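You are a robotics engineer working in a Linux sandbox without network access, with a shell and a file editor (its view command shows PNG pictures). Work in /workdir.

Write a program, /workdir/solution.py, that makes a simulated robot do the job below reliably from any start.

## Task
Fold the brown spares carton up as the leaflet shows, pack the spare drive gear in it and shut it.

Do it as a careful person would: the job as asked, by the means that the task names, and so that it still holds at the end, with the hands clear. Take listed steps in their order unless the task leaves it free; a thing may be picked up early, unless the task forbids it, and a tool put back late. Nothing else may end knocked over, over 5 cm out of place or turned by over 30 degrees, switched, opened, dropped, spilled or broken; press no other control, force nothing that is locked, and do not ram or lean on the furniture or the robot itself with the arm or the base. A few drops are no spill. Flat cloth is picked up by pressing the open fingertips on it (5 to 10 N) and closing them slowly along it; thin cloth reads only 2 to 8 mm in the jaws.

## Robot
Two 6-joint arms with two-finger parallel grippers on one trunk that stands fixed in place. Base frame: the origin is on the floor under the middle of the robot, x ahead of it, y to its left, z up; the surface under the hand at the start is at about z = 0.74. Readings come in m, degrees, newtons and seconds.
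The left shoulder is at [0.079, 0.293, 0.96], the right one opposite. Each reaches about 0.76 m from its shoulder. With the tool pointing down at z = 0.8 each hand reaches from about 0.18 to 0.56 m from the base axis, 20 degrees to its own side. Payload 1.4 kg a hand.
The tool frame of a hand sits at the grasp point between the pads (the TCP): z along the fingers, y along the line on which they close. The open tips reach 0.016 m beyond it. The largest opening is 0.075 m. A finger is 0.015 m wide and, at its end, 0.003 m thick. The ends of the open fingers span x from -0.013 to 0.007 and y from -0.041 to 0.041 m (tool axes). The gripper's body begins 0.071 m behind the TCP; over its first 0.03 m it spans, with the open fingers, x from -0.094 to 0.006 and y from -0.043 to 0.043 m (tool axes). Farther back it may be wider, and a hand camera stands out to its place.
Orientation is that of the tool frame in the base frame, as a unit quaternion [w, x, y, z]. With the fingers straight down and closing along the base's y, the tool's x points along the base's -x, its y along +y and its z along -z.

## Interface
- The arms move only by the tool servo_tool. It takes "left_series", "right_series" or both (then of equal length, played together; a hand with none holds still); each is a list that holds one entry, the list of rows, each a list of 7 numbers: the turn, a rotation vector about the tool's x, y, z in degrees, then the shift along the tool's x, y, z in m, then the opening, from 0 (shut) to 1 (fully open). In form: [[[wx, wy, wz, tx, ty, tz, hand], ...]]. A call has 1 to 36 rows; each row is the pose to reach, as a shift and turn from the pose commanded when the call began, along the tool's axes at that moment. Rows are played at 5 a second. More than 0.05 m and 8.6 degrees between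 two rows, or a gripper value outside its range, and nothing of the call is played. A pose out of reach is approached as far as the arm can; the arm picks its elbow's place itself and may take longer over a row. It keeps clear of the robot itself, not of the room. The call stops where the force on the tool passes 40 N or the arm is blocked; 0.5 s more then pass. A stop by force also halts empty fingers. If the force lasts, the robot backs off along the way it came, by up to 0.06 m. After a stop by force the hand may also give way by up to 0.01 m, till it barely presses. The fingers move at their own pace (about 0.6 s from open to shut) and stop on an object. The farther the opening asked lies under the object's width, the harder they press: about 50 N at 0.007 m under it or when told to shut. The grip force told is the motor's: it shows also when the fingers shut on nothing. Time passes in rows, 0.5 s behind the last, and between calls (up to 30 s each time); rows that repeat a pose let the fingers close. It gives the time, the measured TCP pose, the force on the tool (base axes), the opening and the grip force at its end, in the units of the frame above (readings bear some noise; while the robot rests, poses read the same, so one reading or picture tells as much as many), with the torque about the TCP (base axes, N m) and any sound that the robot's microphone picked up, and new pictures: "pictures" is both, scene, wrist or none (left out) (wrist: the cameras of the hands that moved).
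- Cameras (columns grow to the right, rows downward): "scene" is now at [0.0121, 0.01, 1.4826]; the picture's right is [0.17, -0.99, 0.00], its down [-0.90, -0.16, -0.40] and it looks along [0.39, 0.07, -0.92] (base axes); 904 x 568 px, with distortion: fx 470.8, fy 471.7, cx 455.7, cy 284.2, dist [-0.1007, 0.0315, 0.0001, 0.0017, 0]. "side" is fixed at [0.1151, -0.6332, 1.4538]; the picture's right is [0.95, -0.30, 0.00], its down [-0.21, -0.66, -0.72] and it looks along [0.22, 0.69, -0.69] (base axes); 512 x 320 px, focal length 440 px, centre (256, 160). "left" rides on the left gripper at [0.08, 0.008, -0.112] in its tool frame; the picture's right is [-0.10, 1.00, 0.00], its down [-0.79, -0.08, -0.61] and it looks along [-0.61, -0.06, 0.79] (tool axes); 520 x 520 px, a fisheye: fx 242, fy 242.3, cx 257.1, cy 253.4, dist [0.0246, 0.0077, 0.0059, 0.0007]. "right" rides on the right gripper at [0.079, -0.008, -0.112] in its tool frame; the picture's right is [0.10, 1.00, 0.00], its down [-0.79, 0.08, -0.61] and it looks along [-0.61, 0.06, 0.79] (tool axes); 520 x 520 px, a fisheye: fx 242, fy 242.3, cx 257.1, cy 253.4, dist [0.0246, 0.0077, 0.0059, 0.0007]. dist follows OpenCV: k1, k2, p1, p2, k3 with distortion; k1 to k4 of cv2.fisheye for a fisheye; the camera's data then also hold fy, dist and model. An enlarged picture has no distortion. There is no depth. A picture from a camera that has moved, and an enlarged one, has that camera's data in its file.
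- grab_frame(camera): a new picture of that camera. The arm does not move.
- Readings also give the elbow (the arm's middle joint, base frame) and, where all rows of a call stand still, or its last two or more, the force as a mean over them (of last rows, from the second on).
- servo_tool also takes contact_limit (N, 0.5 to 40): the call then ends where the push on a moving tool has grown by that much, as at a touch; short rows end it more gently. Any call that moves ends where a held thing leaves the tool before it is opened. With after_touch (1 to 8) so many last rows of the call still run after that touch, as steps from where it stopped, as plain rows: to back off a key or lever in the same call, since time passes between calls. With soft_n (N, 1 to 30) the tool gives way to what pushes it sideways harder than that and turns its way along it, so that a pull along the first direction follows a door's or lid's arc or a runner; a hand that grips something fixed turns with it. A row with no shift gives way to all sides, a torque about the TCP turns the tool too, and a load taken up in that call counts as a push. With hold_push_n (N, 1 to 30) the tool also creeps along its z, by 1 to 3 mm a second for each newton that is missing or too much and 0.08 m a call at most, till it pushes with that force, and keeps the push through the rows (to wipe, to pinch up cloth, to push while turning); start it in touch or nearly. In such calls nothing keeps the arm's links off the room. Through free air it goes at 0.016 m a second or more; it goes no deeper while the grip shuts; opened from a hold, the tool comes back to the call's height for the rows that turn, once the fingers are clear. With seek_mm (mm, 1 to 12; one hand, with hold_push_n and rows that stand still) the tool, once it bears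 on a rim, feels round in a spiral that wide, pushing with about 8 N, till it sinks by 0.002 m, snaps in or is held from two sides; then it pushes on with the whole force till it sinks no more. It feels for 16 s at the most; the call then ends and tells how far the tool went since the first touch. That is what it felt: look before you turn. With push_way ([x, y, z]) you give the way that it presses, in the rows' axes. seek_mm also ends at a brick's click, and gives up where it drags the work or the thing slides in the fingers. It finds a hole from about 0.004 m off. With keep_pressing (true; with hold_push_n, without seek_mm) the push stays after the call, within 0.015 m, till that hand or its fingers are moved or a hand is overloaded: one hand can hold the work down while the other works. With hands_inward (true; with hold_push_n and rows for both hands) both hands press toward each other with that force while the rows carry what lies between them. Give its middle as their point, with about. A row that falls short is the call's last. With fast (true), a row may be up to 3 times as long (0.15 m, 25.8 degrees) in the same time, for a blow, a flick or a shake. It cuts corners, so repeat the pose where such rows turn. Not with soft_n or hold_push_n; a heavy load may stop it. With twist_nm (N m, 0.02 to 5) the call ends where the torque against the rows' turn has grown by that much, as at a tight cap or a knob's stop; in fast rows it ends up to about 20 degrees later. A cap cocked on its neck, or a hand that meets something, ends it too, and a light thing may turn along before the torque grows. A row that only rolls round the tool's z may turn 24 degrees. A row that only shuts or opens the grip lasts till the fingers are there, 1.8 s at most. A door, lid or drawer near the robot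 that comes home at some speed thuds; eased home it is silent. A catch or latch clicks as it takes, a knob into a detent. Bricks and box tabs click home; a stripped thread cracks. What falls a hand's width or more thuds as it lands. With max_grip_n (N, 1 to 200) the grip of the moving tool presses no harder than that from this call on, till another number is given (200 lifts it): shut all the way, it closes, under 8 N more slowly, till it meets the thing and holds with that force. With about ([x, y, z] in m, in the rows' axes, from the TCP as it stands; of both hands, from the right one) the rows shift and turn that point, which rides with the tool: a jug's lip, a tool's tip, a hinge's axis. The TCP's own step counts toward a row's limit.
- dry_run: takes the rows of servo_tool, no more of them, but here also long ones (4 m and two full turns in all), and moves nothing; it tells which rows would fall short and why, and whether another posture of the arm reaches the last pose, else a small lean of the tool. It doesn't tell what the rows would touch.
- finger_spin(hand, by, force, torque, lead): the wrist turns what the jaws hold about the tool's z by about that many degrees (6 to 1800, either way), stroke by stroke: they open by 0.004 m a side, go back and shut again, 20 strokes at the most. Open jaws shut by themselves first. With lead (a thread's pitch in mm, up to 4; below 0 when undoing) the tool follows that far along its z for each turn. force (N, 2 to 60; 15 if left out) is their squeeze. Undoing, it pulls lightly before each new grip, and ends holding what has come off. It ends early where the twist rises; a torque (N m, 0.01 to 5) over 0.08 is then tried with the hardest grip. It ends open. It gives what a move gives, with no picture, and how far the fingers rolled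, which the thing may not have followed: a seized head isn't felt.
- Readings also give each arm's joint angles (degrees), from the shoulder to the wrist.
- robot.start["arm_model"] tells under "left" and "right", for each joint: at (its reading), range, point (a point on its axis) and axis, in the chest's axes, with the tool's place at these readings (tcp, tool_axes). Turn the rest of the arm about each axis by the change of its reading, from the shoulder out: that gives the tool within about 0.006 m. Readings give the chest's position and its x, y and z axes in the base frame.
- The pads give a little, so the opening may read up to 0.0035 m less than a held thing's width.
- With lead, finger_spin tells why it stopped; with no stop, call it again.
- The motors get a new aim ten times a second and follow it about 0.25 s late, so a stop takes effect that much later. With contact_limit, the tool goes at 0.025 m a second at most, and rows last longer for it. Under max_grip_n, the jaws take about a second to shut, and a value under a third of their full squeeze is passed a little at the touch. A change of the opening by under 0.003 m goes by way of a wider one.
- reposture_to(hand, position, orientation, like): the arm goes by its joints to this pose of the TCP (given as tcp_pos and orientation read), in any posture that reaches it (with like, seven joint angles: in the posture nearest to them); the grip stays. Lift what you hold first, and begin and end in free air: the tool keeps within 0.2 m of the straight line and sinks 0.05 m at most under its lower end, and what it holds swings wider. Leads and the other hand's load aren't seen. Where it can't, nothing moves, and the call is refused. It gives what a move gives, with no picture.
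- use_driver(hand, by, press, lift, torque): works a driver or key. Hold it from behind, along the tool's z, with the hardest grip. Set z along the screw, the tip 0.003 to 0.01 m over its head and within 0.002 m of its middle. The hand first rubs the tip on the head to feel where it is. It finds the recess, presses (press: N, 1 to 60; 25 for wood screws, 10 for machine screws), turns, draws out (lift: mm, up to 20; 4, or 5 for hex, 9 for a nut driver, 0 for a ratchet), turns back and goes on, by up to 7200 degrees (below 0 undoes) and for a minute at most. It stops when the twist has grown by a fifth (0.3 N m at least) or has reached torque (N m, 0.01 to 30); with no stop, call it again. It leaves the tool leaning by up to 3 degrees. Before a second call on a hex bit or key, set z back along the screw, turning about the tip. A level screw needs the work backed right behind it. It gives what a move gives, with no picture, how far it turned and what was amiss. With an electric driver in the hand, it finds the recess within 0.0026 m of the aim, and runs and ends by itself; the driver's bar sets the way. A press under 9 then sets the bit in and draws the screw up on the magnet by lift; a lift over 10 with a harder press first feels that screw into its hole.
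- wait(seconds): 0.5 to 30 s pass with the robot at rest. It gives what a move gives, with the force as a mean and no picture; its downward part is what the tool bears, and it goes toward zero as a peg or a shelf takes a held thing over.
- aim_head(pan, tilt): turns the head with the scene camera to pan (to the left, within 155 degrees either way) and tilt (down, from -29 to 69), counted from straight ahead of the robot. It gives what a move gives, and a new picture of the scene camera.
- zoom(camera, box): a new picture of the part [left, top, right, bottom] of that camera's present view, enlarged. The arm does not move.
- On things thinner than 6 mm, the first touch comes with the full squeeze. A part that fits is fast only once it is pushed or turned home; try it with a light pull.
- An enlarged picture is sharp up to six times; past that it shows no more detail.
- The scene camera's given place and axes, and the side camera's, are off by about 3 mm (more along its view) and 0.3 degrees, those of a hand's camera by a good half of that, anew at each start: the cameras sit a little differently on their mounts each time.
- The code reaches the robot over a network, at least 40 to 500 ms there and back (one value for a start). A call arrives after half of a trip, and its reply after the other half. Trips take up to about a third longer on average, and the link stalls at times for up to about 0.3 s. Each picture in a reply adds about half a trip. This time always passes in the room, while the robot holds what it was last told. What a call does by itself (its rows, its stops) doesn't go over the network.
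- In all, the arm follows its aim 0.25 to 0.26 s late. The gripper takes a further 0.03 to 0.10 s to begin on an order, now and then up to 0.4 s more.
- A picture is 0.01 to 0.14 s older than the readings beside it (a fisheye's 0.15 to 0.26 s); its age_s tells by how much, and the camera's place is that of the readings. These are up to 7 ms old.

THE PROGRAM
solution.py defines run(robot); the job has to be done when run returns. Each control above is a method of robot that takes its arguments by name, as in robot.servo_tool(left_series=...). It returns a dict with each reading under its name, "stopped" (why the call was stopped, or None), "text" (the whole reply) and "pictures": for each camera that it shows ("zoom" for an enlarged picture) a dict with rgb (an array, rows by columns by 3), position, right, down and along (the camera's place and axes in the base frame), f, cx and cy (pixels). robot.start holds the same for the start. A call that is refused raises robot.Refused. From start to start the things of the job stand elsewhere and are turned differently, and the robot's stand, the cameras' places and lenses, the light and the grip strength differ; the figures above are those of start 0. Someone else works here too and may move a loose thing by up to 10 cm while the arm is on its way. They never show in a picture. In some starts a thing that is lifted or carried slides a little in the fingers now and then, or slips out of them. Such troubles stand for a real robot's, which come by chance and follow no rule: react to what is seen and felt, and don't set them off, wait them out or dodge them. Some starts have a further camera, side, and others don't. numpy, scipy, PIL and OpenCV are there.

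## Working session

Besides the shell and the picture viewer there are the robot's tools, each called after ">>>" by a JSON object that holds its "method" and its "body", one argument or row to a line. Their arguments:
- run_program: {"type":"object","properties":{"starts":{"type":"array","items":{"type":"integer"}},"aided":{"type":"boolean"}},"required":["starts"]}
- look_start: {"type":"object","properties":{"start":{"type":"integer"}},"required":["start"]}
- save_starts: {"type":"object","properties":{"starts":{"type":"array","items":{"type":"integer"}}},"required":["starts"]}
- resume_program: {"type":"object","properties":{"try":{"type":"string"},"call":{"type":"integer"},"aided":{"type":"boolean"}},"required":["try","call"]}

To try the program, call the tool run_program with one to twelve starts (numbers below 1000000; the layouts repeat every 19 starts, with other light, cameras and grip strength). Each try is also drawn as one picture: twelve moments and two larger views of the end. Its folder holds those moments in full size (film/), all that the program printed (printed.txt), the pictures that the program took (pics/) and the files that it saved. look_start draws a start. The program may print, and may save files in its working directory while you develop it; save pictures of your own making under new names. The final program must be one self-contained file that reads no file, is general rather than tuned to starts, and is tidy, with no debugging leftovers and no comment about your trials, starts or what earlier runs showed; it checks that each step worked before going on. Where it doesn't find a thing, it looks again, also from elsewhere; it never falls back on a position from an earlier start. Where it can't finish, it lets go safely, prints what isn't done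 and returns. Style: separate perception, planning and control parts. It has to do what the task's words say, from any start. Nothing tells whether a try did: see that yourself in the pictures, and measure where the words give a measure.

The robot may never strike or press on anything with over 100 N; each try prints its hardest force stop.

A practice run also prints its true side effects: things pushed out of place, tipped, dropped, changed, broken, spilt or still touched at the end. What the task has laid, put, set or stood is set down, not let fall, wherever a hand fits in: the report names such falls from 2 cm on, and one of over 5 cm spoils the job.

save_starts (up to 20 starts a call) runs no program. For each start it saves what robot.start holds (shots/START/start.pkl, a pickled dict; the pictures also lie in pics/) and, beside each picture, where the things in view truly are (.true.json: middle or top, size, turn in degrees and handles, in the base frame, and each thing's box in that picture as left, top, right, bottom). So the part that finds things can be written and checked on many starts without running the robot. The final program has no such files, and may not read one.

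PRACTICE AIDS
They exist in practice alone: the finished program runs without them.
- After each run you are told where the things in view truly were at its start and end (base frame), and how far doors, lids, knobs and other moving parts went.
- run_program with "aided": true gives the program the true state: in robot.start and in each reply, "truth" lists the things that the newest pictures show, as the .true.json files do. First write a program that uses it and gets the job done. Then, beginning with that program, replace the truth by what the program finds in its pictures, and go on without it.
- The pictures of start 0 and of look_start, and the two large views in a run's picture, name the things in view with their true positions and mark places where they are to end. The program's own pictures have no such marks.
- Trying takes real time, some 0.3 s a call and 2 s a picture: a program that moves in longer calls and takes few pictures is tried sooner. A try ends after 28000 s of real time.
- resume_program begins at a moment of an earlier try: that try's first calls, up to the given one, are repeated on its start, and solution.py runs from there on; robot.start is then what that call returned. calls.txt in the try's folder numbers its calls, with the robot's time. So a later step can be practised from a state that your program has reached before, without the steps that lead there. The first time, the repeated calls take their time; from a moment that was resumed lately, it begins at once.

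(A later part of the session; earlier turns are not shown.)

>>> {"method": "run_program", "body": {
  "starts": [2029,2048,2014,2017,2018,2019,2021,2022,2024,2027,2030,2032],
  "aided": false
}}

```text
start 2029: the program ran to its end; ended at 843 s after 329 calls; force stops 0; side effects: none; picture: runs/058_start2029/film.png
truly, at the start (base frame, m): brown spares carton middle [0.251, -0.08, 0.741], turned 161.0 degrees; spare drive gear middle [0.507, 0.183, 0.759], turned -136.0 degrees; brown spares carton inside top [0.25, -0.082, 0.743], turned 161.0 degrees; brown spares carton left side middle [0.349, -0.114, 0.741], turned to -0.0 degrees (shut 90.0, open 0.0); brown spares carton left back ear middle [0.321, -0.197, 0.741], turned to 0.0 degrees (shut 90.0, open 0.0); brown spares carton back wall middle [0.222, -0.165, 0.741], turned to -0.0 degrees (shut 90.0, open 0.0); brown spares carton left front ear middle [0.377, -0.031, 0.741], turned to -0.0 degrees (shut 90.0, open 0.0); brown spares carton front wall middle [0.279, 0.004, 0.741], turned to -0.0 degrees (shut 90.0, open 0.0); brown spares carton wall top middle [0.289, 0.033, 0.741], turned to -0.0 degrees (shut 90.0, open 0.0); brown spares carton left lid wing middle [0.282, -0.277, 0.741], turned to 0.0 degrees (shut 90.0, open 0.0); brown spares carton right side middle [0.152, -0.047, 0.741], turned to -0.0 degrees (shut 90.0, open 0.0); brown spares carton lid middle [0.195, -0.245, 0.741], turned to -0.0 degrees (shut 90.0, open 0.0); brown spares carton inner wall middle [0.299, 0.062, 0.741], turned to -0.0 degrees (shut 90.0, open 0.0); brown spares carton right back ear middle [0.124, -0.13, 0.741], turned to 0.0 degrees (shut 90.0, open 0.0); brown spares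 carton right front ear middle [0.18, 0.036, 0.741], turned to -0.0 degrees (shut 90.0, open 0.0); brown spares carton lid flap middle [0.17, -0.32, 0.741], turned to -0.0 degrees (shut 90.0, open 0.0)
truly, at the end (base frame, m): brown spares carton middle [0.341, 0.013, 0.741], turned 180.0 degrees; spare drive gear middle [0.344, 0.008, 0.762], turned -123.0 degrees; brown spares carton inside top [0.341, 0.011, 0.743], turned 180.0 degrees; brown spares carton wall top middle [0.341, 0.071, 0.796], turned to 91.2 degrees (shut 90.0, open 0.0); brown spares carton right front ear middle [0.294, 0.071, 0.769], turned to 89.6 degrees (shut 90.0, open 0.0); brown spares carton front wall middle [0.341, 0.075, 0.769], turned to 89.5 degrees (shut 90.0, open 0.0); brown spares carton inner wall middle [0.341, 0.068, 0.769], turned to 89.1 degrees (shut 90.0, open 0.0); brown spares carton lid flap middle [0.341, 0.064, 0.773], turned to 86.2 degrees (shut 90.0, open 0.0); brown spares carton left front ear middle [0.389, 0.071, 0.769], turned to 89.6 degrees (shut 90.0, open 0.0); carton leaflet middle [0.631, -0.299, 0.873], turned -110.0 degrees; brown spares carton right back ear middle [0.293, -0.045, 0.769], turned to 89.5 degrees (shut 90.0, open 0.0); brown spares carton back wall middle [0.341, -0.05, 0.769], turned to 87.7 degrees (shut 90.0, open 0.0); brown spares carton right side middle [0.264, 0.013, 0.769], turned to 89.3 degrees (shut 90.0, open 0.0); brown spares carton right lid wing middle [0.269, 0.009, 0.776], turned to 88.7 degrees (shut 90.0, open 0.0); brown spares carton left back ear middle [0.388, -0.046, 0.769], turned to 89.5 degrees (shut 90.0, open 0.0); brown spares carton lid middle [0.341, 0.006, 0.796], turned to 92.4 degrees (shut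 90.0, open 0.0)
truly, parts that move: brown spares carton left side turns from 90 (shut) to 0 (open) degrees: -0 at the start, -0 to 141.3 on the way, 89.3 at the end; brown spares carton left back ear turns from 90 (shut) to 0 (open) degrees: 0 at the start, -13.7 to 146.1 on the way, 89.5 at the end; brown spares carton back wall turns from 90 (shut) to 0 (open) degrees: -0 at the start, -1 to 90.4 on the way, 87.7 at the end; brown spares carton left front ear turns from 90 (shut) to 0 (open) degrees: -0 at the start, -13.7 to 146.2 on the way, 89.6 at the end; brown spares carton front wall turns from 90 (shut) to 0 (open) degrees: -0 at the start, -2.9 to 90.5 on the way, 89.5 at the end; brown spares carton wall top turns from 90 (shut) to 0 (open) degrees: -0 at the start, -0.8 to 91.3 on the way, 91.2 at the end; brown spares carton left lid wing turns from 90 (shut) to 0 (open) degrees: 0 at the start, 0 to 149.6 on the way, 88.3 at the end; brown spares carton right side turns from 90 (shut) to 0 (open) degrees: -0 at the start, -0 to 144.7 on the way, 89.3 at the end
The carton is folded, the gear is packed and the lid is shut.

start 2048: the program ran to its end; ended at 956 s after 338 calls; force stops 0; side effects: none; picture: runs/058_start2048/film.png
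truly, at the start (base frame, m): brown spares carton middle [0.251, -0.08, 0.741], turned 161.0 degrees; spare drive gear middle [0.507, 0.183, 0.759], turned -136.0 degrees; brown spares carton inside top [0.25, -0.082, 0.743], turned 161.0 degrees; brown spares carton left side middle [0.349, -0.114, 0.741], turned to -0.0 degrees (shut 90.0, open 0.0); brown spares carton left front ear middle [0.377, -0.031, 0.741], turned to -0.0 degrees (shut 90.0, open 0.0); brown spares carton left back ear middle [0.321, -0.197, 0.741], turned to 0.0 degrees (shut 90.0, open 0.0); brown spares carton front wall middle [0.279, 0.004, 0.741], turned to -0.0 degrees (shut 90.0, open 0.0); brown spares carton back wall middle [0.222, -0.165, 0.741], turned to -0.0 degrees (shut 90.0, open 0.0); brown spares carton wall top middle [0.289, 0.033, 0.741], turned to -0.0 degrees (shut 90.0, open 0.0); brown spares carton inner wall middle [0.299, 0.062, 0.741], turned to -0.0 degrees (shut 90.0, open 0.0); brown spares carton right side middle [0.152, -0.047, 0.741], turned to -0.0 degrees (shut 90.0, open 0.0); brown spares carton left lid wing middle [0.282, -0.277, 0.741], turned to 0.0 degrees (shut 90.0, open 0.0); brown spares carton right front ear middle [0.18, 0.036, 0.741], turned to -0.0 degrees (shut 90.0, open 0.0); brown spares carton lid middle [0.195, -0.245, 0.741], turned to -0.0 degrees (shut 90.0, open 0.0); brown spares carton right back ear middle [0.124, -0.13, 0.741], turned to 0.0 degrees (shut 90.0, open 0.0); brown spares carton lid flap middle [0.17, -0.32, 0.741], turned to -0.0 degrees (shut 90.0, open 0.0)
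truly, at the end (base frame, m): brown spares carton middle [0.341, 0.014, 0.741], turned 180.0 degrees; spare drive gear middle [0.343, 0.01, 0.762], turned -123.0 degrees; brown spares carton inside top [0.341, 0.012, 0.743], turned 180.0 degrees; brown spares carton wall top middle [0.341, 0.072, 0.796], turned to 91.6 degrees (shut 90.0, open 0.0); brown spares carton right front ear middle [0.294, 0.072, 0.769], turned to 89.6 degrees (shut 90.0, open 0.0); brown spares carton front wall middle [0.341, 0.076, 0.769], turned to 89.5 degrees (shut 90.0, open 0.0); brown spares carton inner wall middle [0.341, 0.069, 0.769], turned to 88.8 degrees (shut 90.0, open 0.0); brown spares carton lid flap middle [0.341, 0.065, 0.773], turned to 86.1 degrees (shut 90.0, open 0.0); carton leaflet middle [0.631, -0.299, 0.873], turned -110.0 degrees; brown spares carton left front ear middle [0.389, 0.072, 0.769], turned to 89.6 degrees (shut 90.0, open 0.0); brown spares carton right back ear middle [0.294, -0.045, 0.769], turned to 89.5 degrees (shut 90.0, open 0.0); brown spares carton back wall middle [0.341, -0.049, 0.769], turned to 87.7 degrees (shut 90.0, open 0.0); brown spares carton right side middle [0.264, 0.014, 0.769], turned to 89.4 degrees (shut 90.0, open 0.0); brown spares carton right lid wing middle [0.269, 0.009, 0.776], turned to 88.7 degrees (shut 90.0, open 0.0); brown spares carton left back ear middle [0.388, -0.045, 0.769], turned to 89.5 degrees (shut 90.0, open 0.0); brown spares carton lid middle [0.341, 0.007, 0.796], turned to 92.5 degrees (shut 90.0, open 0.0)
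truly, parts that move: brown spares carton left side turns from 90 (shut) to 0 (open) degrees: -0 at the start, -0 to 139.1 on the way, 89.4 at the end; brown spares carton left front ear turns from 90 (shut) to 0 (open) degrees: -0 at the start, -9 to 146 on the way, 89.6 at the end; brown spares carton left back ear turns from 90 (shut) to 0 (open) degrees: 0 at the start, -9 to 145.6 on the way, 89.5 at the end; brown spares carton front wall turns from 90 (shut) to 0 (open) degrees: -0 at the start, -3.1 to 90.5 on the way, 89.5 at the end; brown spares carton back wall turns from 90 (shut) to 0 (open) degrees: -0 at the start, -1.7 to 90.4 on the way, 87.7 at the end; brown spares carton wall top turns from 90 (shut) to 0 (open) degrees: -0 at the start, -0.3 to 91.6 on the way, 91.6 at the end; brown spares carton inner wall turns from 90 (shut) to 0 (open) degrees: -0 at the start, -0 to 124.5 on the way, 88.8 at the end; brown spares carton right side turns from 90 (shut) to 0 (open) degrees: -0 at the start, -0 to 142.4 on the way, 89.4 at the end
The carton is folded, the gear is packed and the lid is shut.

start 2014: the program ran to its end; ended at 896 s after 368 calls; force stops 0; side effects: none; picture: runs/058_start2014/film.png
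truly, at the start (base frame, m): brown spares carton middle [0.26, -0.002, 0.741], turned -152.0 degrees; spare drive gear middle [0.468, 0.241, 0.759], turned 99.0 degrees; brown spares carton inside top [0.261, -0.004, 0.743], turned -152.0 degrees; brown spares carton back wall middle [0.302, -0.081, 0.741], turned to -0.0 degrees (shut 90.0, open 0.0); brown spares carton right back ear middle [0.21, -0.129, 0.741], turned to 0.0 degrees (shut 90.0, open 0.0); brown spares carton right side middle [0.168, -0.052, 0.741], turned to -0.0 degrees (shut 90.0, open 0.0); brown spares carton lid middle [0.342, -0.155, 0.741], turned to -0.0 degrees (shut 90.0, open 0.0); brown spares carton left back ear middle [0.393, -0.03, 0.741], turned to 0.0 degrees (shut 90.0, open 0.0); brown spares carton left side middle [0.352, 0.047, 0.741], turned to -0.0 degrees (shut 90.0, open 0.0); brown spares carton front wall middle [0.218, 0.076, 0.741], turned to -0.0 degrees (shut 90.0, open 0.0); brown spares carton right lid wing middle [0.263, -0.201, 0.741], turned to 0.0 degrees (shut 90.0, open 0.0); brown spares carton right front ear middle [0.127, 0.026, 0.741], turned to -0.0 degrees (shut 90.0, open 0.0); brown spares carton left lid wing middle [0.425, -0.114, 0.741], turned to 0.0 degrees (shut 90.0, open 0.0); brown spares carton wall top middle [0.203, 0.104, 0.741], turned to -0.0 degrees (shut 90.0, open 0.0); brown spares carton left front ear middle [0.31, 0.124, 0.741], turned to -0.0 degrees (shut 90.0, open 0.0); brown spares carton inner wall middle [0.189, 0.13, 0.741], turned to -0.0 degrees (shut 90.0, open 0.0)
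truly, at the end (base frame, m): brown spares carton middle [0.341, 0.026, 0.741], turned -178.0 degrees; spare drive gear middle [0.345, 0.02, 0.762], turned 108.0 degrees; brown spares carton inside top [0.341, 0.024, 0.743], turned -178.0 degrees; brown spares carton wall top middle [0.339, 0.084, 0.796], turned to 91.9 degrees (shut 90.0, open 0.0); brown spares carton right front ear middle [0.292, 0.083, 0.769], turned to 89.6 degrees (shut 90.0, open 0.0); brown spares carton front wall middle [0.339, 0.088, 0.769], turned to 89.5 degrees (shut 90.0, open 0.0); brown spares carton inner wall middle [0.34, 0.081, 0.769], turned to 88.5 degrees (shut 90.0, open 0.0); brown spares carton lid flap middle [0.34, 0.077, 0.773], turned to 86.1 degrees (shut 90.0, open 0.0); brown spares carton left front ear middle [0.387, 0.086, 0.769], turned to 89.6 degrees (shut 90.0, open 0.0); notepad middle [0.635, -0.52, 0.744], turned -86.0 degrees; brown spares carton right back ear middle [0.296, -0.034, 0.769], turned to 89.5 degrees (shut 90.0, open 0.0); brown spares carton back wall middle [0.343, -0.037, 0.769], turned to 87.7 degrees (shut 90.0, open 0.0); brown spares carton left back ear middle [0.39, -0.031, 0.769], turned to 89.5 degrees (shut 90.0, open 0.0); brown spares carton right side middle [0.264, 0.024, 0.769], turned to 89.4 degrees (shut 90.0, open 0.0); brown spares carton right lid wing middle [0.269, 0.019, 0.776], turned to 89.5 degrees (shut 90.0, open 0.0); brown spares carton lid middle [0.341, 0.019, 0.796], turned to 92.5 degrees (shut 90.0, open 0.0)
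truly, parts that move: brown spares carton back wall turns from 90 (shut) to 0 (open) degrees: -0 at the start, -1.5 to 90.4 on the way, 87.7 at the end; brown spares carton right back ear turns from 90 (shut) to 0 (open) degrees: 0 at the start, -22.7 to 145.8 on the way, 89.5 at the end; brown spares carton right side turns from 90 (shut) to 0 (open) degrees: -0 at the start, -0 to 144.5 on the way, 89.4 at the end; brown spares carton lid turns from 90 (shut) to 0 (open) degrees: -0 at the start, -0.6 to 92.5 on the way, 92.5 at the end; brown spares carton left back ear turns from 90 (shut) to 0 (open) degrees: 0 at the start, -12.9 to 145.4 on the way, 89.5 at the end; brown spares carton left side turns from 90 (shut) to 0 (open) degrees: -0 at the start, -0 to 141 on the way, 89.4 at the end; brown spares carton front wall turns from 90 (shut) to 0 (open) degrees: -0 at the start, -2 to 90.5 on the way, 89.5 at the end; brown spares carton right lid wing turns from 90 (shut) to 0 (open) degrees: 0 at the start, 0 to 151.9 on the way, 89.5 at the end
The carton is folded, the gear is packed and the lid is shut.

start 2017: the program ran to its end; ended at 968 s after 368 calls; force stops 0; side effects: none; picture: runs/058_start2017/film.png
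truly, at the start (base frame, m): brown spares carton middle [0.375, -0.249, 0.741], turned 142.0 degrees; spare drive gear middle [0.483, -0.01, 0.759], turned 154.0 degrees; brown spares carton inside top [0.374, -0.25, 0.743], turned 142.0 degrees; brown spares carton right back ear middle [0.24, -0.254, 0.741], turned to 0.0 degrees (shut 90.0, open 0.0); brown spares carton back wall middle [0.321, -0.319, 0.741], turned to -0.0 degrees (shut 90.0, open 0.0); brown spares carton right side middle [0.293, -0.185, 0.741], turned to -0.0 degrees (shut 90.0, open 0.0); brown spares carton right lid wing middle [0.195, -0.332, 0.741], turned to 0.0 degrees (shut 90.0, open 0.0); brown spares carton lid middle [0.269, -0.386, 0.741], turned to -0.0 degrees (shut 90.0, open 0.0); brown spares carton left back ear middle [0.404, -0.381, 0.741], turned to 0.0 degrees (shut 90.0, open 0.0); brown spares carton right front ear middle [0.347, -0.116, 0.741], turned to -0.0 degrees (shut 90.0, open 0.0); brown spares carton front wall middle [0.43, -0.178, 0.741], turned to -0.0 degrees (shut 90.0, open 0.0); brown spares carton left side middle [0.458, -0.312, 0.741], turned to -0.0 degrees (shut 90.0, open 0.0); brown spares carton left lid wing middle [0.341, -0.444, 0.741], turned to 0.0 degrees (shut 90.0, open 0.0); brown spares carton lid flap middle [0.221, -0.448, 0.741], turned to -0.0 degrees (shut 90.0, open 0.0); brown spares carton wall top middle [0.449, -0.153, 0.741], turned to -0.0 degrees (shut 90.0, open 0.0); brown spares carton left front ear middle [0.511, -0.243, 0.741], turned to -0.0 degrees (shut 90.0, open 0.0)
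truly, at the end (base frame, m): brown spares carton middle [0.334, 0.022, 0.741], turned -179.0 degrees; spare drive gear middle [0.338, 0.015, 0.762], turned -171.0 degrees; brown spares carton inside top [0.334, 0.02, 0.743], turned -179.0 degrees; brown spares carton wall top middle [0.332, 0.08, 0.796], turned to 91.9 degrees (shut 90.0, open 0.0); brown spares carton right front ear middle [0.285, 0.079, 0.769], turned to 89.6 degrees (shut 90.0, open 0.0); brown spares carton front wall middle [0.332, 0.083, 0.769], turned to 89.5 degrees (shut 90.0, open 0.0); brown spares carton inner wall middle [0.332, 0.077, 0.769], turned to 88.5 degrees (shut 90.0, open 0.0); brown spares carton lid flap middle [0.332, 0.072, 0.773], turned to 86.2 degrees (shut 90.0, open 0.0); brown spares carton left front ear middle [0.379, 0.081, 0.769], turned to 89.6 degrees (shut 90.0, open 0.0); brown spares carton right back ear middle [0.288, -0.038, 0.769], turned to 89.5 degrees (shut 90.0, open 0.0); brown spares carton back wall middle [0.335, -0.041, 0.769], turned to 87.7 degrees (shut 90.0, open 0.0); brown spares carton left back ear middle [0.382, -0.036, 0.769], turned to 89.5 degrees (shut 90.0, open 0.0); brown spares carton right side middle [0.257, 0.02, 0.769], turned to 89.4 degrees (shut 90.0, open 0.0); brown spares carton right lid wing middle [0.261, 0.015, 0.776], turned to 88.5 degrees (shut 90.0, open 0.0); brown spares carton lid middle [0.334, 0.015, 0.796], turned to 92.4 degrees (shut 90.0, open 0.0)
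truly, parts that move: brown spares carton right back ear turns from 90 (shut) to 0 (open) degrees: 0 at the start, -24.2 to 145.6 on the way, 89.5 at the end; brown spares carton back wall turns from 90 (shut) to 0 (open) degrees: -0 at the start, -1.4 to 90.5 on the way, 87.7 at the end; brown spares carton right side turns from 90 (shut) to 0 (open) degrees: -0 at the start, -0 to 145.1 on the way, 89.4 at the end; brown spares carton right lid wing turns from 90 (shut) to 0 (open) degrees: 0 at the start, 0 to 150 on the way, 88.5 at the end; brown spares carton lid turns from 90 (shut) to 0 (open) degrees: -0 at the start, -0.3 to 92.4 on the way, 92.4 at the end; brown spares carton left back ear turns from 90 (shut) to 0 (open) degrees: 0 at the start, -13.1 to 144.8 on the way, 89.5 at the end; brown spares carton right front ear turns from 90 (shut) to 0 (open) degrees: -0 at the start, -24.3 to 145.8 on the way, 89.6 at the end; brown spares carton front wall turns from 90 (shut) to 0 (open) degrees: -0 at the start, -2 to 90.6 on the way, 89.5 at the end
The carton is folded, the gear is packed and the lid is shut.

start 2018: the program ran to its end; ended at 1095 s after 394 calls; force stops 3, the hardest at 40 N; side effects: none; picture: runs/058_start2018/film.png
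truly, at the start (base frame, m): brown spares carton middle [0.289, -0.092, 0.741], turned 165.0 degrees; spare drive gear middle [0.236, 0.158, 0.759], turned -142.0 degrees; brown spares carton inside top [0.288, -0.094, 0.743], turned 165.0 degrees; brown spares carton left back ear middle [0.367, -0.203, 0.741], turned to 0.0 degrees (shut 90.0, open 0.0); brown spares carton right front ear middle [0.21, 0.019, 0.741], turned to -0.0 degrees (shut 90.0, open 0.0); brown spares carton wall top middle [0.319, 0.024, 0.741], turned to -0.0 degrees (shut 90.0, open 0.0); brown spares carton inner wall middle [0.326, 0.054, 0.741], turned to -0.0 degrees (shut 90.0, open 0.0); brown spares carton front wall middle [0.311, -0.006, 0.741], turned to -0.0 degrees (shut 90.0, open 0.0); brown spares carton left side middle [0.389, -0.118, 0.741], turned to -0.0 degrees (shut 90.0, open 0.0); brown spares carton back wall middle [0.266, -0.178, 0.741], turned to -0.0 degrees (shut 90.0, open 0.0); brown spares carton left lid wing middle [0.334, -0.285, 0.741], turned to 0.0 degrees (shut 90.0, open 0.0); brown spares carton lid middle [0.245, -0.26, 0.741], turned to -0.0 degrees (shut 90.0, open 0.0); brown spares carton right side middle [0.188, -0.066, 0.741], turned to -0.0 degrees (shut 90.0, open 0.0); brown spares carton left front ear middle [0.411, -0.033, 0.741], turned to -0.0 degrees (shut 90.0, open 0.0); brown spares carton right back ear middle [0.166, -0.151, 0.741], turned to 0.0 degrees (shut 90.0, open 0.0); brown spares carton lid flap middle [0.225, -0.336, 0.741], turned to -0.0 degrees (shut 90.0, open 0.0)
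truly, at the end (base frame, m): brown spares carton middle [0.343, 0.028, 0.741], turned -178.0 degrees; spare drive gear middle [0.346, 0.026, 0.762], turned -76.0 degrees; brown spares carton wall top middle [0.341, 0.086, 0.796], turned to 93.5 degrees (shut 90.0, open 0.0); brown spares carton right front ear middle [0.294, 0.084, 0.769], turned to 89.6 degrees (shut 90.0, open 0.0); brown spares carton front wall middle [0.341, 0.089, 0.769], turned to 89.5 degrees (shut 90.0, open 0.0); brown spares carton inner wall middle [0.341, 0.083, 0.769], turned to 86.9 degrees (shut 90.0, open 0.0); brown spares carton lid flap middle [0.341, 0.078, 0.772], turned to 85.7 degrees (shut 90.0, open 0.0); brown spares carton left front ear middle [0.388, 0.088, 0.769], turned to 89.6 degrees (shut 90.0, open 0.0); notepad middle [0.635, -0.57, 0.744], turned -86.0 degrees; brown spares carton right back ear middle [0.298, -0.032, 0.769], turned to 89.5 degrees (shut 90.0, open 0.0); brown spares carton back wall middle [0.345, -0.035, 0.769], turned to 87.7 degrees (shut 90.0, open 0.0); brown spares carton left back ear middle [0.392, -0.029, 0.769], turned to 89.5 degrees (shut 90.0, open 0.0); brown spares carton right side middle [0.266, 0.025, 0.769], turned to 89.6 degrees (shut 90.0, open 0.0); brown spares carton right lid wing middle [0.271, 0.021, 0.776], turned to 89.2 degrees (shut 90.0, open 0.0); brown spares carton lid middle [0.343, 0.02, 0.796], turned to 92.9 degrees (shut 90.0, open 0.0)
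truly, parts that move: brown spares carton left back ear turns from 90 (shut) to 0 (open) degrees: 0 at the start, -8.6 to 144.2 on the way, 89.5 at the end; brown spares carton right front ear turns from 90 (shut) to 0 (open) degrees: -0 at the start, -23.7 to 145 on the way, 89.6 at the end; brown spares carton wall top turns from 90 (shut) to 0 (open) degrees: -0 at the start, -1.2 to 93.6 on the way, 93.5 at the end; brown spares carton inner wall turns from 90 (shut) to 0 (open) degrees: -0 at the start, -0 to 127.1 on the way, 86.9 at the end; brown spares carton front wall turns from 90 (shut) to 0 (open) degrees: -0 at the start, -2.8 to 90.5 on the way, 89.5 at the end; brown spares carton left side turns from 90 (shut) to 0 (open) degrees: -0 at the start, -0 to 138.9 on the way, 89.6 at the end; brown spares carton back wall turns from 90 (shut) to 0 (open) degrees: -0 at the start, -1.5 to 90.4 on the way, 87.7 at the end; brown spares carton left lid wing turns from 90 (shut) to 0 (open) degrees: 0 at the start, 0 to 148.3 on the way, 88.1 at the end
The carton is folded, the gear is packed and the lid is shut.

start 2019: the program ran to its end; ended at 936 s after 350 calls; force stops 0; side effects: none; picture: runs/058_start2019/film.png
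truly, at the start (base frame, m): brown spares carton middle [0.3, -0.204, 0.741], turned -176.0 degrees; spare drive gear middle [0.413, 0.106, 0.759], turned 102.0 degrees; brown spares carton inside top [0.3, -0.206, 0.743], turned -176.0 degrees; brown spares carton inner wall middle [0.289, -0.054, 0.741], turned to -0.0 degrees (shut 90.0, open 0.0); brown spares carton wall top middle [0.291, -0.084, 0.741], turned to -0.0 degrees (shut 90.0, open 0.0); brown spares carton front wall middle [0.293, -0.115, 0.741], turned to -0.0 degrees (shut 90.0, open 0.0); brown spares carton right front ear middle [0.19, -0.125, 0.741], turned to -0.0 degrees (shut 90.0, open 0.0); brown spares carton left front ear middle [0.397, -0.109, 0.741], turned to -0.0 degrees (shut 90.0, open 0.0); brown spares carton back wall middle [0.307, -0.293, 0.741], turned to -0.0 degrees (shut 90.0, open 0.0); brown spares carton left side middle [0.404, -0.196, 0.741], turned to -0.0 degrees (shut 90.0, open 0.0); brown spares carton left back ear middle [0.411, -0.283, 0.741], turned to 0.0 degrees (shut 90.0, open 0.0); brown spares carton right side middle [0.196, -0.212, 0.741], turned to -0.0 degrees (shut 90.0, open 0.0); brown spares carton right back ear middle [0.203, -0.299, 0.741], turned to 0.0 degrees (shut 90.0, open 0.0); brown spares carton lid middle [0.314, -0.377, 0.741], turned to -0.0 degrees (shut 90.0, open 0.0); brown spares carton left lid wing middle [0.406, -0.372, 0.741], turned to 0.0 degrees (shut 90.0, open 0.0); brown spares carton right lid wing middle [0.222, -0.387, 0.741], turned to 0.0 degrees (shut 90.0, open 0.0)
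truly, at the end (base frame, m): brown spares carton middle [0.34, 0.024, 0.741], turned -179.0 degrees; spare drive gear middle [0.344, 0.02, 0.762], turned 130.0 degrees; brown spares carton inside top [0.34, 0.022, 0.743], turned -179.0 degrees; brown spares carton wall top middle [0.339, 0.083, 0.796], turned to 91.2 degrees (shut 90.0, open 0.0); brown spares carton right front ear middle [0.291, 0.081, 0.769], turned to 89.6 degrees (shut 90.0, open 0.0); brown spares carton front wall middle [0.339, 0.086, 0.769], turned to 89.5 degrees (shut 90.0, open 0.0); brown spares carton inner wall middle [0.339, 0.079, 0.769], turned to 89.3 degrees (shut 90.0, open 0.0); brown spares carton lid flap middle [0.339, 0.075, 0.773], turned to 86.2 degrees (shut 90.0, open 0.0); brown spares carton left front ear middle [0.386, 0.084, 0.769], turned to 89.6 degrees (shut 90.0, open 0.0); brown spares carton right back ear middle [0.294, -0.036, 0.769], turned to 89.5 degrees (shut 90.0, open 0.0); brown spares carton back wall middle [0.342, -0.039, 0.769], turned to 87.7 degrees (shut 90.0, open 0.0); brown spares carton left back ear middle [0.389, -0.033, 0.769], turned to 89.5 degrees (shut 90.0, open 0.0); brown spares carton right side middle [0.263, 0.022, 0.769], turned to 89.3 degrees (shut 90.0, open 0.0); brown spares carton right lid wing middle [0.268, 0.018, 0.776], turned to 88.9 degrees (shut 90.0, open 0.0); brown spares carton lid middle [0.34, 0.017, 0.796], turned to 92.4 degrees (shut 90.0, open 0.0)
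truly, parts that move: brown spares carton inner wall turns from 90 (shut) to 0 (open) degrees: -0 at the start, -0 to 127 on the way, 89.3 at the end; brown spares carton wall top turns from 90 (shut) to 0 (open) degrees: -0 at the start, -0.8 to 91.2 on the way, 91.2 at the end; brown spares carton front wall turns from 90 (shut) to 0 (open) degrees: -0 at the start, -2.1 to 90.5 on the way, 89.5 at the end; brown spares carton right front ear turns from 90 (shut) to 0 (open) degrees: -0 at the start, -21 to 144.9 on the way, 89.6 at the end; brown spares carton left front ear turns from 90 (shut) to 0 (open) degrees: -0 at the start, -10.4 to 145.8 on the way, 89.6 at the end; brown spares carton back wall turns from 90 (shut) to 0 (open) degrees: -0 at the start, -1.3 to 90.4 on the way, 87.7 at the end; brown spares carton left side turns from 90 (shut) to 0 (open) degrees: -0 at the start, -0 to 139.7 on the way, 89.3 at the end; brown spares carton left back ear turns from 90 (shut) to 0 (open) degrees: 0 at the start, -10.4 to 145.6 on the way, 89.5 at the end
The carton is folded, the gear is packed and the lid is shut.

start 2021: the program ran to its end; ended at 986 s after 340 calls; force stops 0; side effects: none; picture: runs/058_start2021/film.png
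truly, at the start (base frame, m): brown spares carton middle [0.403, -0.136, 0.741], turned -160.0 degrees; spare drive gear middle [0.515, 0.094, 0.759], turned -148.0 degrees; brown spares carton inside top [0.404, -0.138, 0.743], turned -160.0 degrees; brown spares carton right side middle [0.305, -0.172, 0.741], turned to -0.0 degrees (shut 90.0, open 0.0); brown spares carton right front ear middle [0.275, -0.09, 0.741], turned to -0.0 degrees (shut 90.0, open 0.0); brown spares carton right back ear middle [0.336, -0.254, 0.741], turned to 0.0 degrees (shut 90.0, open 0.0); brown spares carton front wall middle [0.372, -0.052, 0.741], turned to -0.0 degrees (shut 90.0, open 0.0); brown spares carton back wall middle [0.434, -0.22, 0.741], turned to -0.0 degrees (shut 90.0, open 0.0); brown spares carton wall top middle [0.361, -0.023, 0.741], turned to -0.0 degrees (shut 90.0, open 0.0); brown spares carton inner wall middle [0.351, 0.005, 0.741], turned to -0.0 degrees (shut 90.0, open 0.0); brown spares carton right lid wing middle [0.378, -0.333, 0.741], turned to 0.0 degrees (shut 90.0, open 0.0); brown spares carton left side middle [0.501, -0.1, 0.741], turned to -0.0 degrees (shut 90.0, open 0.0); brown spares carton lid middle [0.463, -0.299, 0.741], turned to -0.0 degrees (shut 90.0, open 0.0); brown spares carton left front ear middle [0.47, -0.018, 0.741], turned to -0.0 degrees (shut 90.0, open 0.0); brown spares carton left back ear middle [0.531, -0.182, 0.741], turned to 0.0 degrees (shut 90.0, open 0.0); brown spares carton left lid wing middle [0.55, -0.269, 0.741], turned to 0.0 degrees (shut 90.0, open 0.0)
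truly, at the end (base frame, m): brown spares carton middle [0.34, 0.024, 0.741], turned -179.0 degrees; spare drive gear middle [0.341, 0.02, 0.762], turned -124.0 degrees; brown spares carton inside top [0.34, 0.022, 0.743], turned -179.0 degrees; brown spares carton wall top middle [0.338, 0.083, 0.796], turned to 91.2 degrees (shut 90.0, open 0.0); brown spares carton right front ear middle [0.291, 0.082, 0.769], turned to 89.6 degrees (shut 90.0, open 0.0); brown spares carton front wall middle [0.338, 0.086, 0.769], turned to 89.5 degrees (shut 90.0, open 0.0); brown spares carton inner wall middle [0.339, 0.079, 0.769], turned to 89.2 degrees (shut 90.0, open 0.0); brown spares carton lid flap middle [0.339, 0.075, 0.773], turned to 86.2 degrees (shut 90.0, open 0.0); brown spares carton left front ear middle [0.386, 0.083, 0.769], turned to 89.6 degrees (shut 90.0, open 0.0); brown spares carton right back ear middle [0.293, -0.035, 0.769], turned to 89.5 degrees (shut 90.0, open 0.0); brown spares carton back wall middle [0.341, -0.039, 0.769], turned to 87.7 degrees (shut 90.0, open 0.0); brown spares carton left back ear middle [0.388, -0.033, 0.769], turned to 89.5 degrees (shut 90.0, open 0.0); brown spares carton right side middle [0.263, 0.023, 0.769], turned to 89.3 degrees (shut 90.0, open 0.0); brown spares carton right lid wing middle [0.267, 0.018, 0.776], turned to 89.4 degrees (shut 90.0, open 0.0); brown spares carton lid middle [0.34, 0.017, 0.796], turned to 92.4 degrees (shut 90.0, open 0.0)
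truly, parts that move: brown spares carton right side turns from 90 (shut) to 0 (open) degrees: -0 at the start, -0 to 142.3 on the way, 89.3 at the end; brown spares carton right front ear turns from 90 (shut) to 0 (open) degrees: -0 at the start, -16.5 to 145.5 on the way, 89.6 at the end; brown spares carton right back ear turns from 90 (shut) to 0 (open) degrees: 0 at the start, -16.5 to 145.4 on the way, 89.5 at the end; brown spares carton front wall turns from 90 (shut) to 0 (open) degrees: -0 at the start, -2.1 to 90.5 on the way, 89.5 at the end; brown spares carton back wall turns from 90 (shut) to 0 (open) degrees: -0 at the start, -1.8 to 90.4 on the way, 87.7 at the end; brown spares carton wall top turns from 90 (shut) to 0 (open) degrees: -0 at the start, -0.8 to 91.2 on the way, 91.2 at the end; brown spares carton inner wall turns from 90 (shut) to 0 (open) degrees: -0 at the start, -0 to 125.7 on the way, 89.2 at the end; brown spares carton right lid wing turns from 90 (shut) to 0 (open) degrees: 0 at the start, -0.2 to 151.4 on the way, 89.4 at the end
The carton is folded, the gear is packed and the lid is shut.

start 2022: the program ran to its end; ended at 1072 s after 381 calls; force stops 0; side effects: none; picture: runs/058_start2022/film.png
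truly, at the start (base frame, m): brown spares carton middle [0.36, -0.005, 0.741], turned -156.0 degrees; spare drive gear middle [0.487, 0.202, 0.759], turned -17.0 degrees; brown spares carton inside top [0.361, -0.007, 0.743], turned -156.0 degrees; brown spares carton right back ear middle [0.3, -0.127, 0.741], turned to 0.0 degrees (shut 90.0, open 0.0); brown spares carton back wall middle [0.396, -0.087, 0.741], turned to -0.0 degrees (shut 90.0, open 0.0); brown spares carton right side middle [0.265, -0.047, 0.741], turned to -0.0 degrees (shut 90.0, open 0.0); brown spares carton right lid wing middle [0.346, -0.203, 0.741], turned to 0.0 degrees (shut 90.0, open 0.0); brown spares carton lid middle [0.43, -0.164, 0.741], turned to -0.0 degrees (shut 90.0, open 0.0); brown spares carton right front ear middle [0.23, 0.034, 0.741], turned to -0.0 degrees (shut 90.0, open 0.0); brown spares carton left back ear middle [0.491, -0.044, 0.741], turned to 0.0 degrees (shut 90.0, open 0.0); brown spares carton lid flap middle [0.461, -0.236, 0.741], turned to -0.0 degrees (shut 90.0, open 0.0); brown spares carton front wall middle [0.324, 0.077, 0.741], turned to -0.0 degrees (shut 90.0, open 0.0); brown spares carton left lid wing middle [0.515, -0.13, 0.741], turned to 0.0 degrees (shut 90.0, open 0.0); brown spares carton left side middle [0.456, 0.037, 0.741], turned to -0.0 degrees (shut 90.0, open 0.0); brown spares carton wall top middle [0.312, 0.105, 0.741], turned to -0.0 degrees (shut 90.0, open 0.0); brown spares carton inner wall middle [0.3, 0.133, 0.741], turned to -0.0 degrees (shut 90.0, open 0.0)
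truly, at the end (base frame, m): brown spares carton middle [0.349, 0.026, 0.741], turned -179.0 degrees; spare drive gear middle [0.355, 0.023, 0.762], turned -3.0 degrees; brown spares carton inside top [0.349, 0.024, 0.743], turned -179.0 degrees; brown spares carton wall top middle [0.348, 0.084, 0.796], turned to 92.4 degrees (shut 90.0, open 0.0); brown spares carton right front ear middle [0.3, 0.083, 0.769], turned to 89.6 degrees (shut 90.0, open 0.0); brown spares carton front wall middle [0.348, 0.088, 0.769], turned to 89.5 degrees (shut 90.0, open 0.0); brown spares carton inner wall middle [0.348, 0.081, 0.769], turned to 87.9 degrees (shut 90.0, open 0.0); brown spares carton lid flap middle [0.348, 0.077, 0.771], turned to 85.2 degrees (shut 90.0, open 0.0); brown spares carton left front ear middle [0.395, 0.085, 0.769], turned to 89.6 degrees (shut 90.0, open 0.0); brown spares carton right back ear middle [0.303, -0.034, 0.769], turned to 89.5 degrees (shut 90.0, open 0.0); brown spares carton back wall middle [0.35, -0.037, 0.769], turned to 87.8 degrees (shut 90.0, open 0.0); brown spares carton left back ear middle [0.397, -0.032, 0.769], turned to 89.5 degrees (shut 90.0, open 0.0); brown spares carton right side middle [0.272, 0.024, 0.769], turned to 89.5 degrees (shut 90.0, open 0.0); brown spares carton right lid wing middle [0.277, 0.02, 0.775], turned to 88.9 degrees (shut 90.0, open 0.0); brown spares carton lid middle [0.349, 0.019, 0.795], turned to 93.4 degrees (shut 90.0, open 0.0)
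truly, parts that move: brown spares carton right back ear turns from 90 (shut) to 0 (open) degrees: 0 at the start, -17.9 to 145.5 on the way, 89.5 at the end; brown spares carton back wall turns from 90 (shut) to 0 (open) degrees: -0 at the start, -1.9 to 90.4 on the way, 87.8 at the end; brown spares carton right side turns from 90 (shut) to 0 (open) degrees: -0 at the start, -0 to 142.8 on the way, 89.5 at the end; brown spares carton right lid wing turns from 90 (shut) to 0 (open) degrees: 0 at the start, -0.5 to 151 on the way, 88.9 at the end; brown spares carton lid turns from 90 (shut) to 0 (open) degrees: -0 at the start, -0.2 to 93.4 on the way, 93.4 at the end; brown spares carton right front ear turns from 90 (shut) to 0 (open) degrees: -0 at the start, -17.9 to 145.3 on the way, 89.6 at the end; brown spares carton left back ear turns from 90 (shut) to 0 (open) degrees: 0 at the start, -7.3 to 145.2 on the way, 89.5 at the end; brown spares carton lid flap turns from 90 (shut) to 0 (open) degrees: -0 at the start, -35 to 111.8 on the way, 85.2 at the end
The carton is folded, the gear is packed and the lid is shut.

start 2024: the program ran to its end; ended at 877 s after 336 calls; force stops 0; side effects: none; picture: runs/058_start2024/film.png
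truly, at the start (base frame, m): brown spares carton middle [0.405, -0.114, 0.741], turned -167.0 degrees; spare drive gear middle [0.387, 0.143, 0.759], turned 66.0 degrees; brown spares carton inside top [0.405, -0.115, 0.743], turned -167.0 degrees; brown spares carton right side middle [0.303, -0.138, 0.741], turned to -0.0 degrees (shut 90.0, open 0.0); brown spares carton right back ear middle [0.323, -0.223, 0.741], turned to 0.0 degrees (shut 90.0, open 0.0); brown spares carton back wall middle [0.425, -0.201, 0.741], turned to -0.0 degrees (shut 90.0, open 0.0); brown spares carton inner wall middle [0.37, 0.033, 0.741], turned to -0.0 degrees (shut 90.0, open 0.0); brown spares carton wall top middle [0.377, 0.003, 0.741], turned to -0.0 degrees (shut 90.0, open 0.0); brown spares carton right front ear middle [0.283, -0.052, 0.741], turned to -0.0 degrees (shut 90.0, open 0.0); brown spares carton front wall middle [0.384, -0.027, 0.741], turned to -0.0 degrees (shut 90.0, open 0.0); brown spares carton right lid wing middle [0.355, -0.306, 0.741], turned to 0.0 degrees (shut 90.0, open 0.0); brown spares carton lid middle [0.444, -0.282, 0.741], turned to -0.0 degrees (shut 90.0, open 0.0); brown spares carton left side middle [0.506, -0.09, 0.741], turned to -0.0 degrees (shut 90.0, open 0.0); brown spares carton left back ear middle [0.526, -0.175, 0.741], turned to 0.0 degrees (shut 90.0, open 0.0); brown spares carton left lid wing middle [0.534, -0.264, 0.741], turned to 0.0 degrees (shut 90.0, open 0.0); brown spares carton left front ear middle [0.486, -0.005, 0.741], turned to -0.0 degrees (shut 90.0, open 0.0)
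truly, at the end (base frame, m): brown spares carton middle [0.343, 0.02, 0.741], turned -180.0 degrees; spare drive gear middle [0.348, 0.015, 0.762], turned 90.0 degrees; brown spares carton inside top [0.343, 0.019, 0.743], turned -180.0 degrees; brown spares carton wall top middle [0.343, 0.079, 0.796], turned to 91.1 degrees (shut 90.0, open 0.0); brown spares carton right front ear middle [0.296, 0.079, 0.769], turned to 89.6 degrees (shut 90.0, open 0.0); brown spares carton front wall middle [0.343, 0.082, 0.769], turned to 89.5 degrees (shut 90.0, open 0.0); brown spares carton inner wall middle [0.343, 0.076, 0.769], turned to 89.4 degrees (shut 90.0, open 0.0); brown spares carton lid flap middle [0.343, 0.071, 0.773], turned to 86.2 degrees (shut 90.0, open 0.0); brown spares carton left front ear middle [0.391, 0.079, 0.769], turned to 89.6 degrees (shut 90.0, open 0.0); brown spares carton right back ear middle [0.296, -0.038, 0.769], turned to 89.5 degrees (shut 90.0, open 0.0); brown spares carton back wall middle [0.343, -0.042, 0.769], turned to 87.7 degrees (shut 90.0, open 0.0); brown spares carton right side middle [0.266, 0.02, 0.769], turned to 89.3 degrees (shut 90.0, open 0.0); brown spares carton right lid wing middle [0.271, 0.016, 0.776], turned to 88.7 degrees (shut 90.0, open 0.0); brown spares carton lid middle [0.343, 0.013, 0.796], turned to 92.4 degrees (shut 90.0, open 0.0); brown spares carton left back ear middle [0.391, -0.038, 0.769], turned to 89.5 degrees (shut 90.0, open 0.0)
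truly, parts that move: brown spares carton right side turns from 90 (shut) to 0 (open) degrees: -0 at the start, -0 to 143.9 on the way, 89.3 at the end; brown spares carton right back ear turns from 90 (shut) to 0 (open) degrees: 0 at the start, -21.1 to 145.6 on the way, 89.5 at the end; brown spares carton back wall turns from 90 (shut) to 0 (open) degrees: -0 at the start, -1.5 to 90.4 on the way, 87.7 at the end; brown spares carton inner wall turns from 90 (shut) to 0 (open) degrees: -0 at the start, -0 to 126.5 on the way, 89.4 at the end; brown spares carton wall top turns from 90 (shut) to 0 (open) degrees: -0 at the start, -1.4 to 91.1 on the way, 91.1 at the end; brown spares carton right front ear turns from 90 (shut) to 0 (open) degrees: -0 at the start, -21.1 to 145.2 on the way, 89.6 at the end; brown spares carton front wall turns from 90 (shut) to 0 (open) degrees: -0 at the start, -2.6 to 90.5 on the way, 89.5 at the end; brown spares carton right lid wing turns from 90 (shut) to 0 (open) degrees: 0 at the start, -0.1 to 150.7 on the way, 88.7 at the end
The carton is folded, the gear is packed and the lid is shut.

start 2027: the program ran to its end; ended at 880 s after 361 calls; force stops 0; side effects: none; picture: runs/058_start2027/film.png
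truly, at the start (base frame, m): brown spares carton middle [0.319, -0.048, 0.741], turned -177.0 degrees; spare drive gear middle [0.301, 0.349, 0.759], turned 88.0 degrees; brown spares carton inside top [0.319, -0.05, 0.743], turned -177.0 degrees; brown spares carton back wall middle [0.323, -0.137, 0.741], turned to -0.0 degrees (shut 90.0, open 0.0); brown spares carton left back ear middle [0.427, -0.13, 0.741], turned to 0.0 degrees (shut 90.0, open 0.0); brown spares carton left side middle [0.423, -0.043, 0.741], turned to -0.0 degrees (shut 90.0, open 0.0); brown spares carton right back ear middle [0.22, -0.141, 0.741], turned to 0.0 degrees (shut 90.0, open 0.0); brown spares carton right side middle [0.215, -0.054, 0.741], turned to -0.0 degrees (shut 90.0, open 0.0); brown spares carton lid middle [0.328, -0.221, 0.741], turned to -0.0 degrees (shut 90.0, open 0.0); brown spares carton front wall middle [0.314, 0.041, 0.741], turned to -0.0 degrees (shut 90.0, open 0.0); brown spares carton left lid wing middle [0.42, -0.219, 0.741], turned to 0.0 degrees (shut 90.0, open 0.0); brown spares carton right lid wing middle [0.236, -0.229, 0.741], turned to 0.0 degrees (shut 90.0, open 0.0); brown spares carton wall top middle [0.313, 0.072, 0.741], turned to -0.0 degrees (shut 90.0, open 0.0); brown spares carton left front ear middle [0.418, 0.045, 0.741], turned to -0.0 degrees (shut 90.0, open 0.0); brown spares carton right front ear middle [0.211, 0.034, 0.741], turned to -0.0 degrees (shut 90.0, open 0.0); brown spares carton inner wall middle [0.311, 0.102, 0.741], turned to -0.0 degrees (shut 90.0, open 0.0)
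truly, at the end (base frame, m): brown spares carton middle [0.354, 0.02, 0.741], turned 180.0 degrees; spare drive gear middle [0.357, 0.015, 0.762], turned 74.0 degrees; brown spares carton inside top [0.354, 0.018, 0.743], turned 180.0 degrees; brown spares carton wall top middle [0.354, 0.078, 0.796], turned to 90.3 degrees (shut 90.0, open 0.0); brown spares carton right front ear middle [0.307, 0.078, 0.769], turned to 89.6 degrees (shut 90.0, open 0.0); brown spares carton front wall middle [0.354, 0.081, 0.769], turned to 89.5 degrees (shut 90.0, open 0.0); brown spares carton inner wall middle [0.354, 0.075, 0.769], turned to 89.6 degrees (shut 90.0, open 0.0); brown spares carton lid flap middle [0.354, 0.07, 0.774], turned to 87.0 degrees (shut 90.0, open 0.0); brown spares carton left front ear middle [0.402, 0.078, 0.769], turned to 89.6 degrees (shut 90.0, open 0.0); notepad middle [0.635, -0.52, 0.744], turned -86.0 degrees; brown spares carton right back ear middle [0.307, -0.039, 0.769], turned to 89.5 degrees (shut 90.0, open 0.0); brown spares carton back wall middle [0.354, -0.043, 0.769], turned to 87.7 degrees (shut 90.0, open 0.0); brown spares carton right side middle [0.278, 0.02, 0.769], turned to 89.3 degrees (shut 90.0, open 0.0); brown spares carton right lid wing middle [0.282, 0.015, 0.776], turned to 89.1 degrees (shut 90.0, open 0.0); brown spares carton left back ear middle [0.402, -0.039, 0.769], turned to 89.5 degrees (shut 90.0, open 0.0); brown spares carton lid middle [0.354, 0.012, 0.796], turned to 92.2 degrees (shut 90.0, open 0.0)
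truly, parts that move: brown spares carton back wall turns from 90 (shut) to 0 (open) degrees: -0 at the start, -1 to 90.4 on the way, 87.7 at the end; brown spares carton left back ear turns from 90 (shut) to 0 (open) degrees: 0 at the start, -8.5 to 145.5 on the way, 89.5 at the end; brown spares carton left side turns from 90 (shut) to 0 (open) degrees: -0 at the start, -0 to 138.8 on the way, 89.3 at the end; brown spares carton right back ear turns from 90 (shut) to 0 (open) degrees: 0 at the start, -15.4 to 145.4 on the way, 89.5 at the end; brown spares carton right side turns from 90 (shut) to 0 (open) degrees: -0 at the start, -0 to 142 on the way, 89.3 at the end; brown spares carton lid turns from 90 (shut) to 0 (open) degrees: -0 at the start, -2 to 92.2 on the way, 92.2 at the end; brown spares carton front wall turns from 90 (shut) to 0 (open) degrees: -0 at the start, -0.9 to 90.5 on the way, 89.5 at the end; brown spares carton left lid wing turns from 90 (shut) to 0 (open) degrees: 0 at the start, 0 to 150.2 on the way, 88.5 at the end
The carton is folded, the gear is packed and the lid is shut.

start 2030: the program ran to its end; ended at 941 s after 384 calls; force stops 0; side effects: none; picture: runs/058_start2030/film.png
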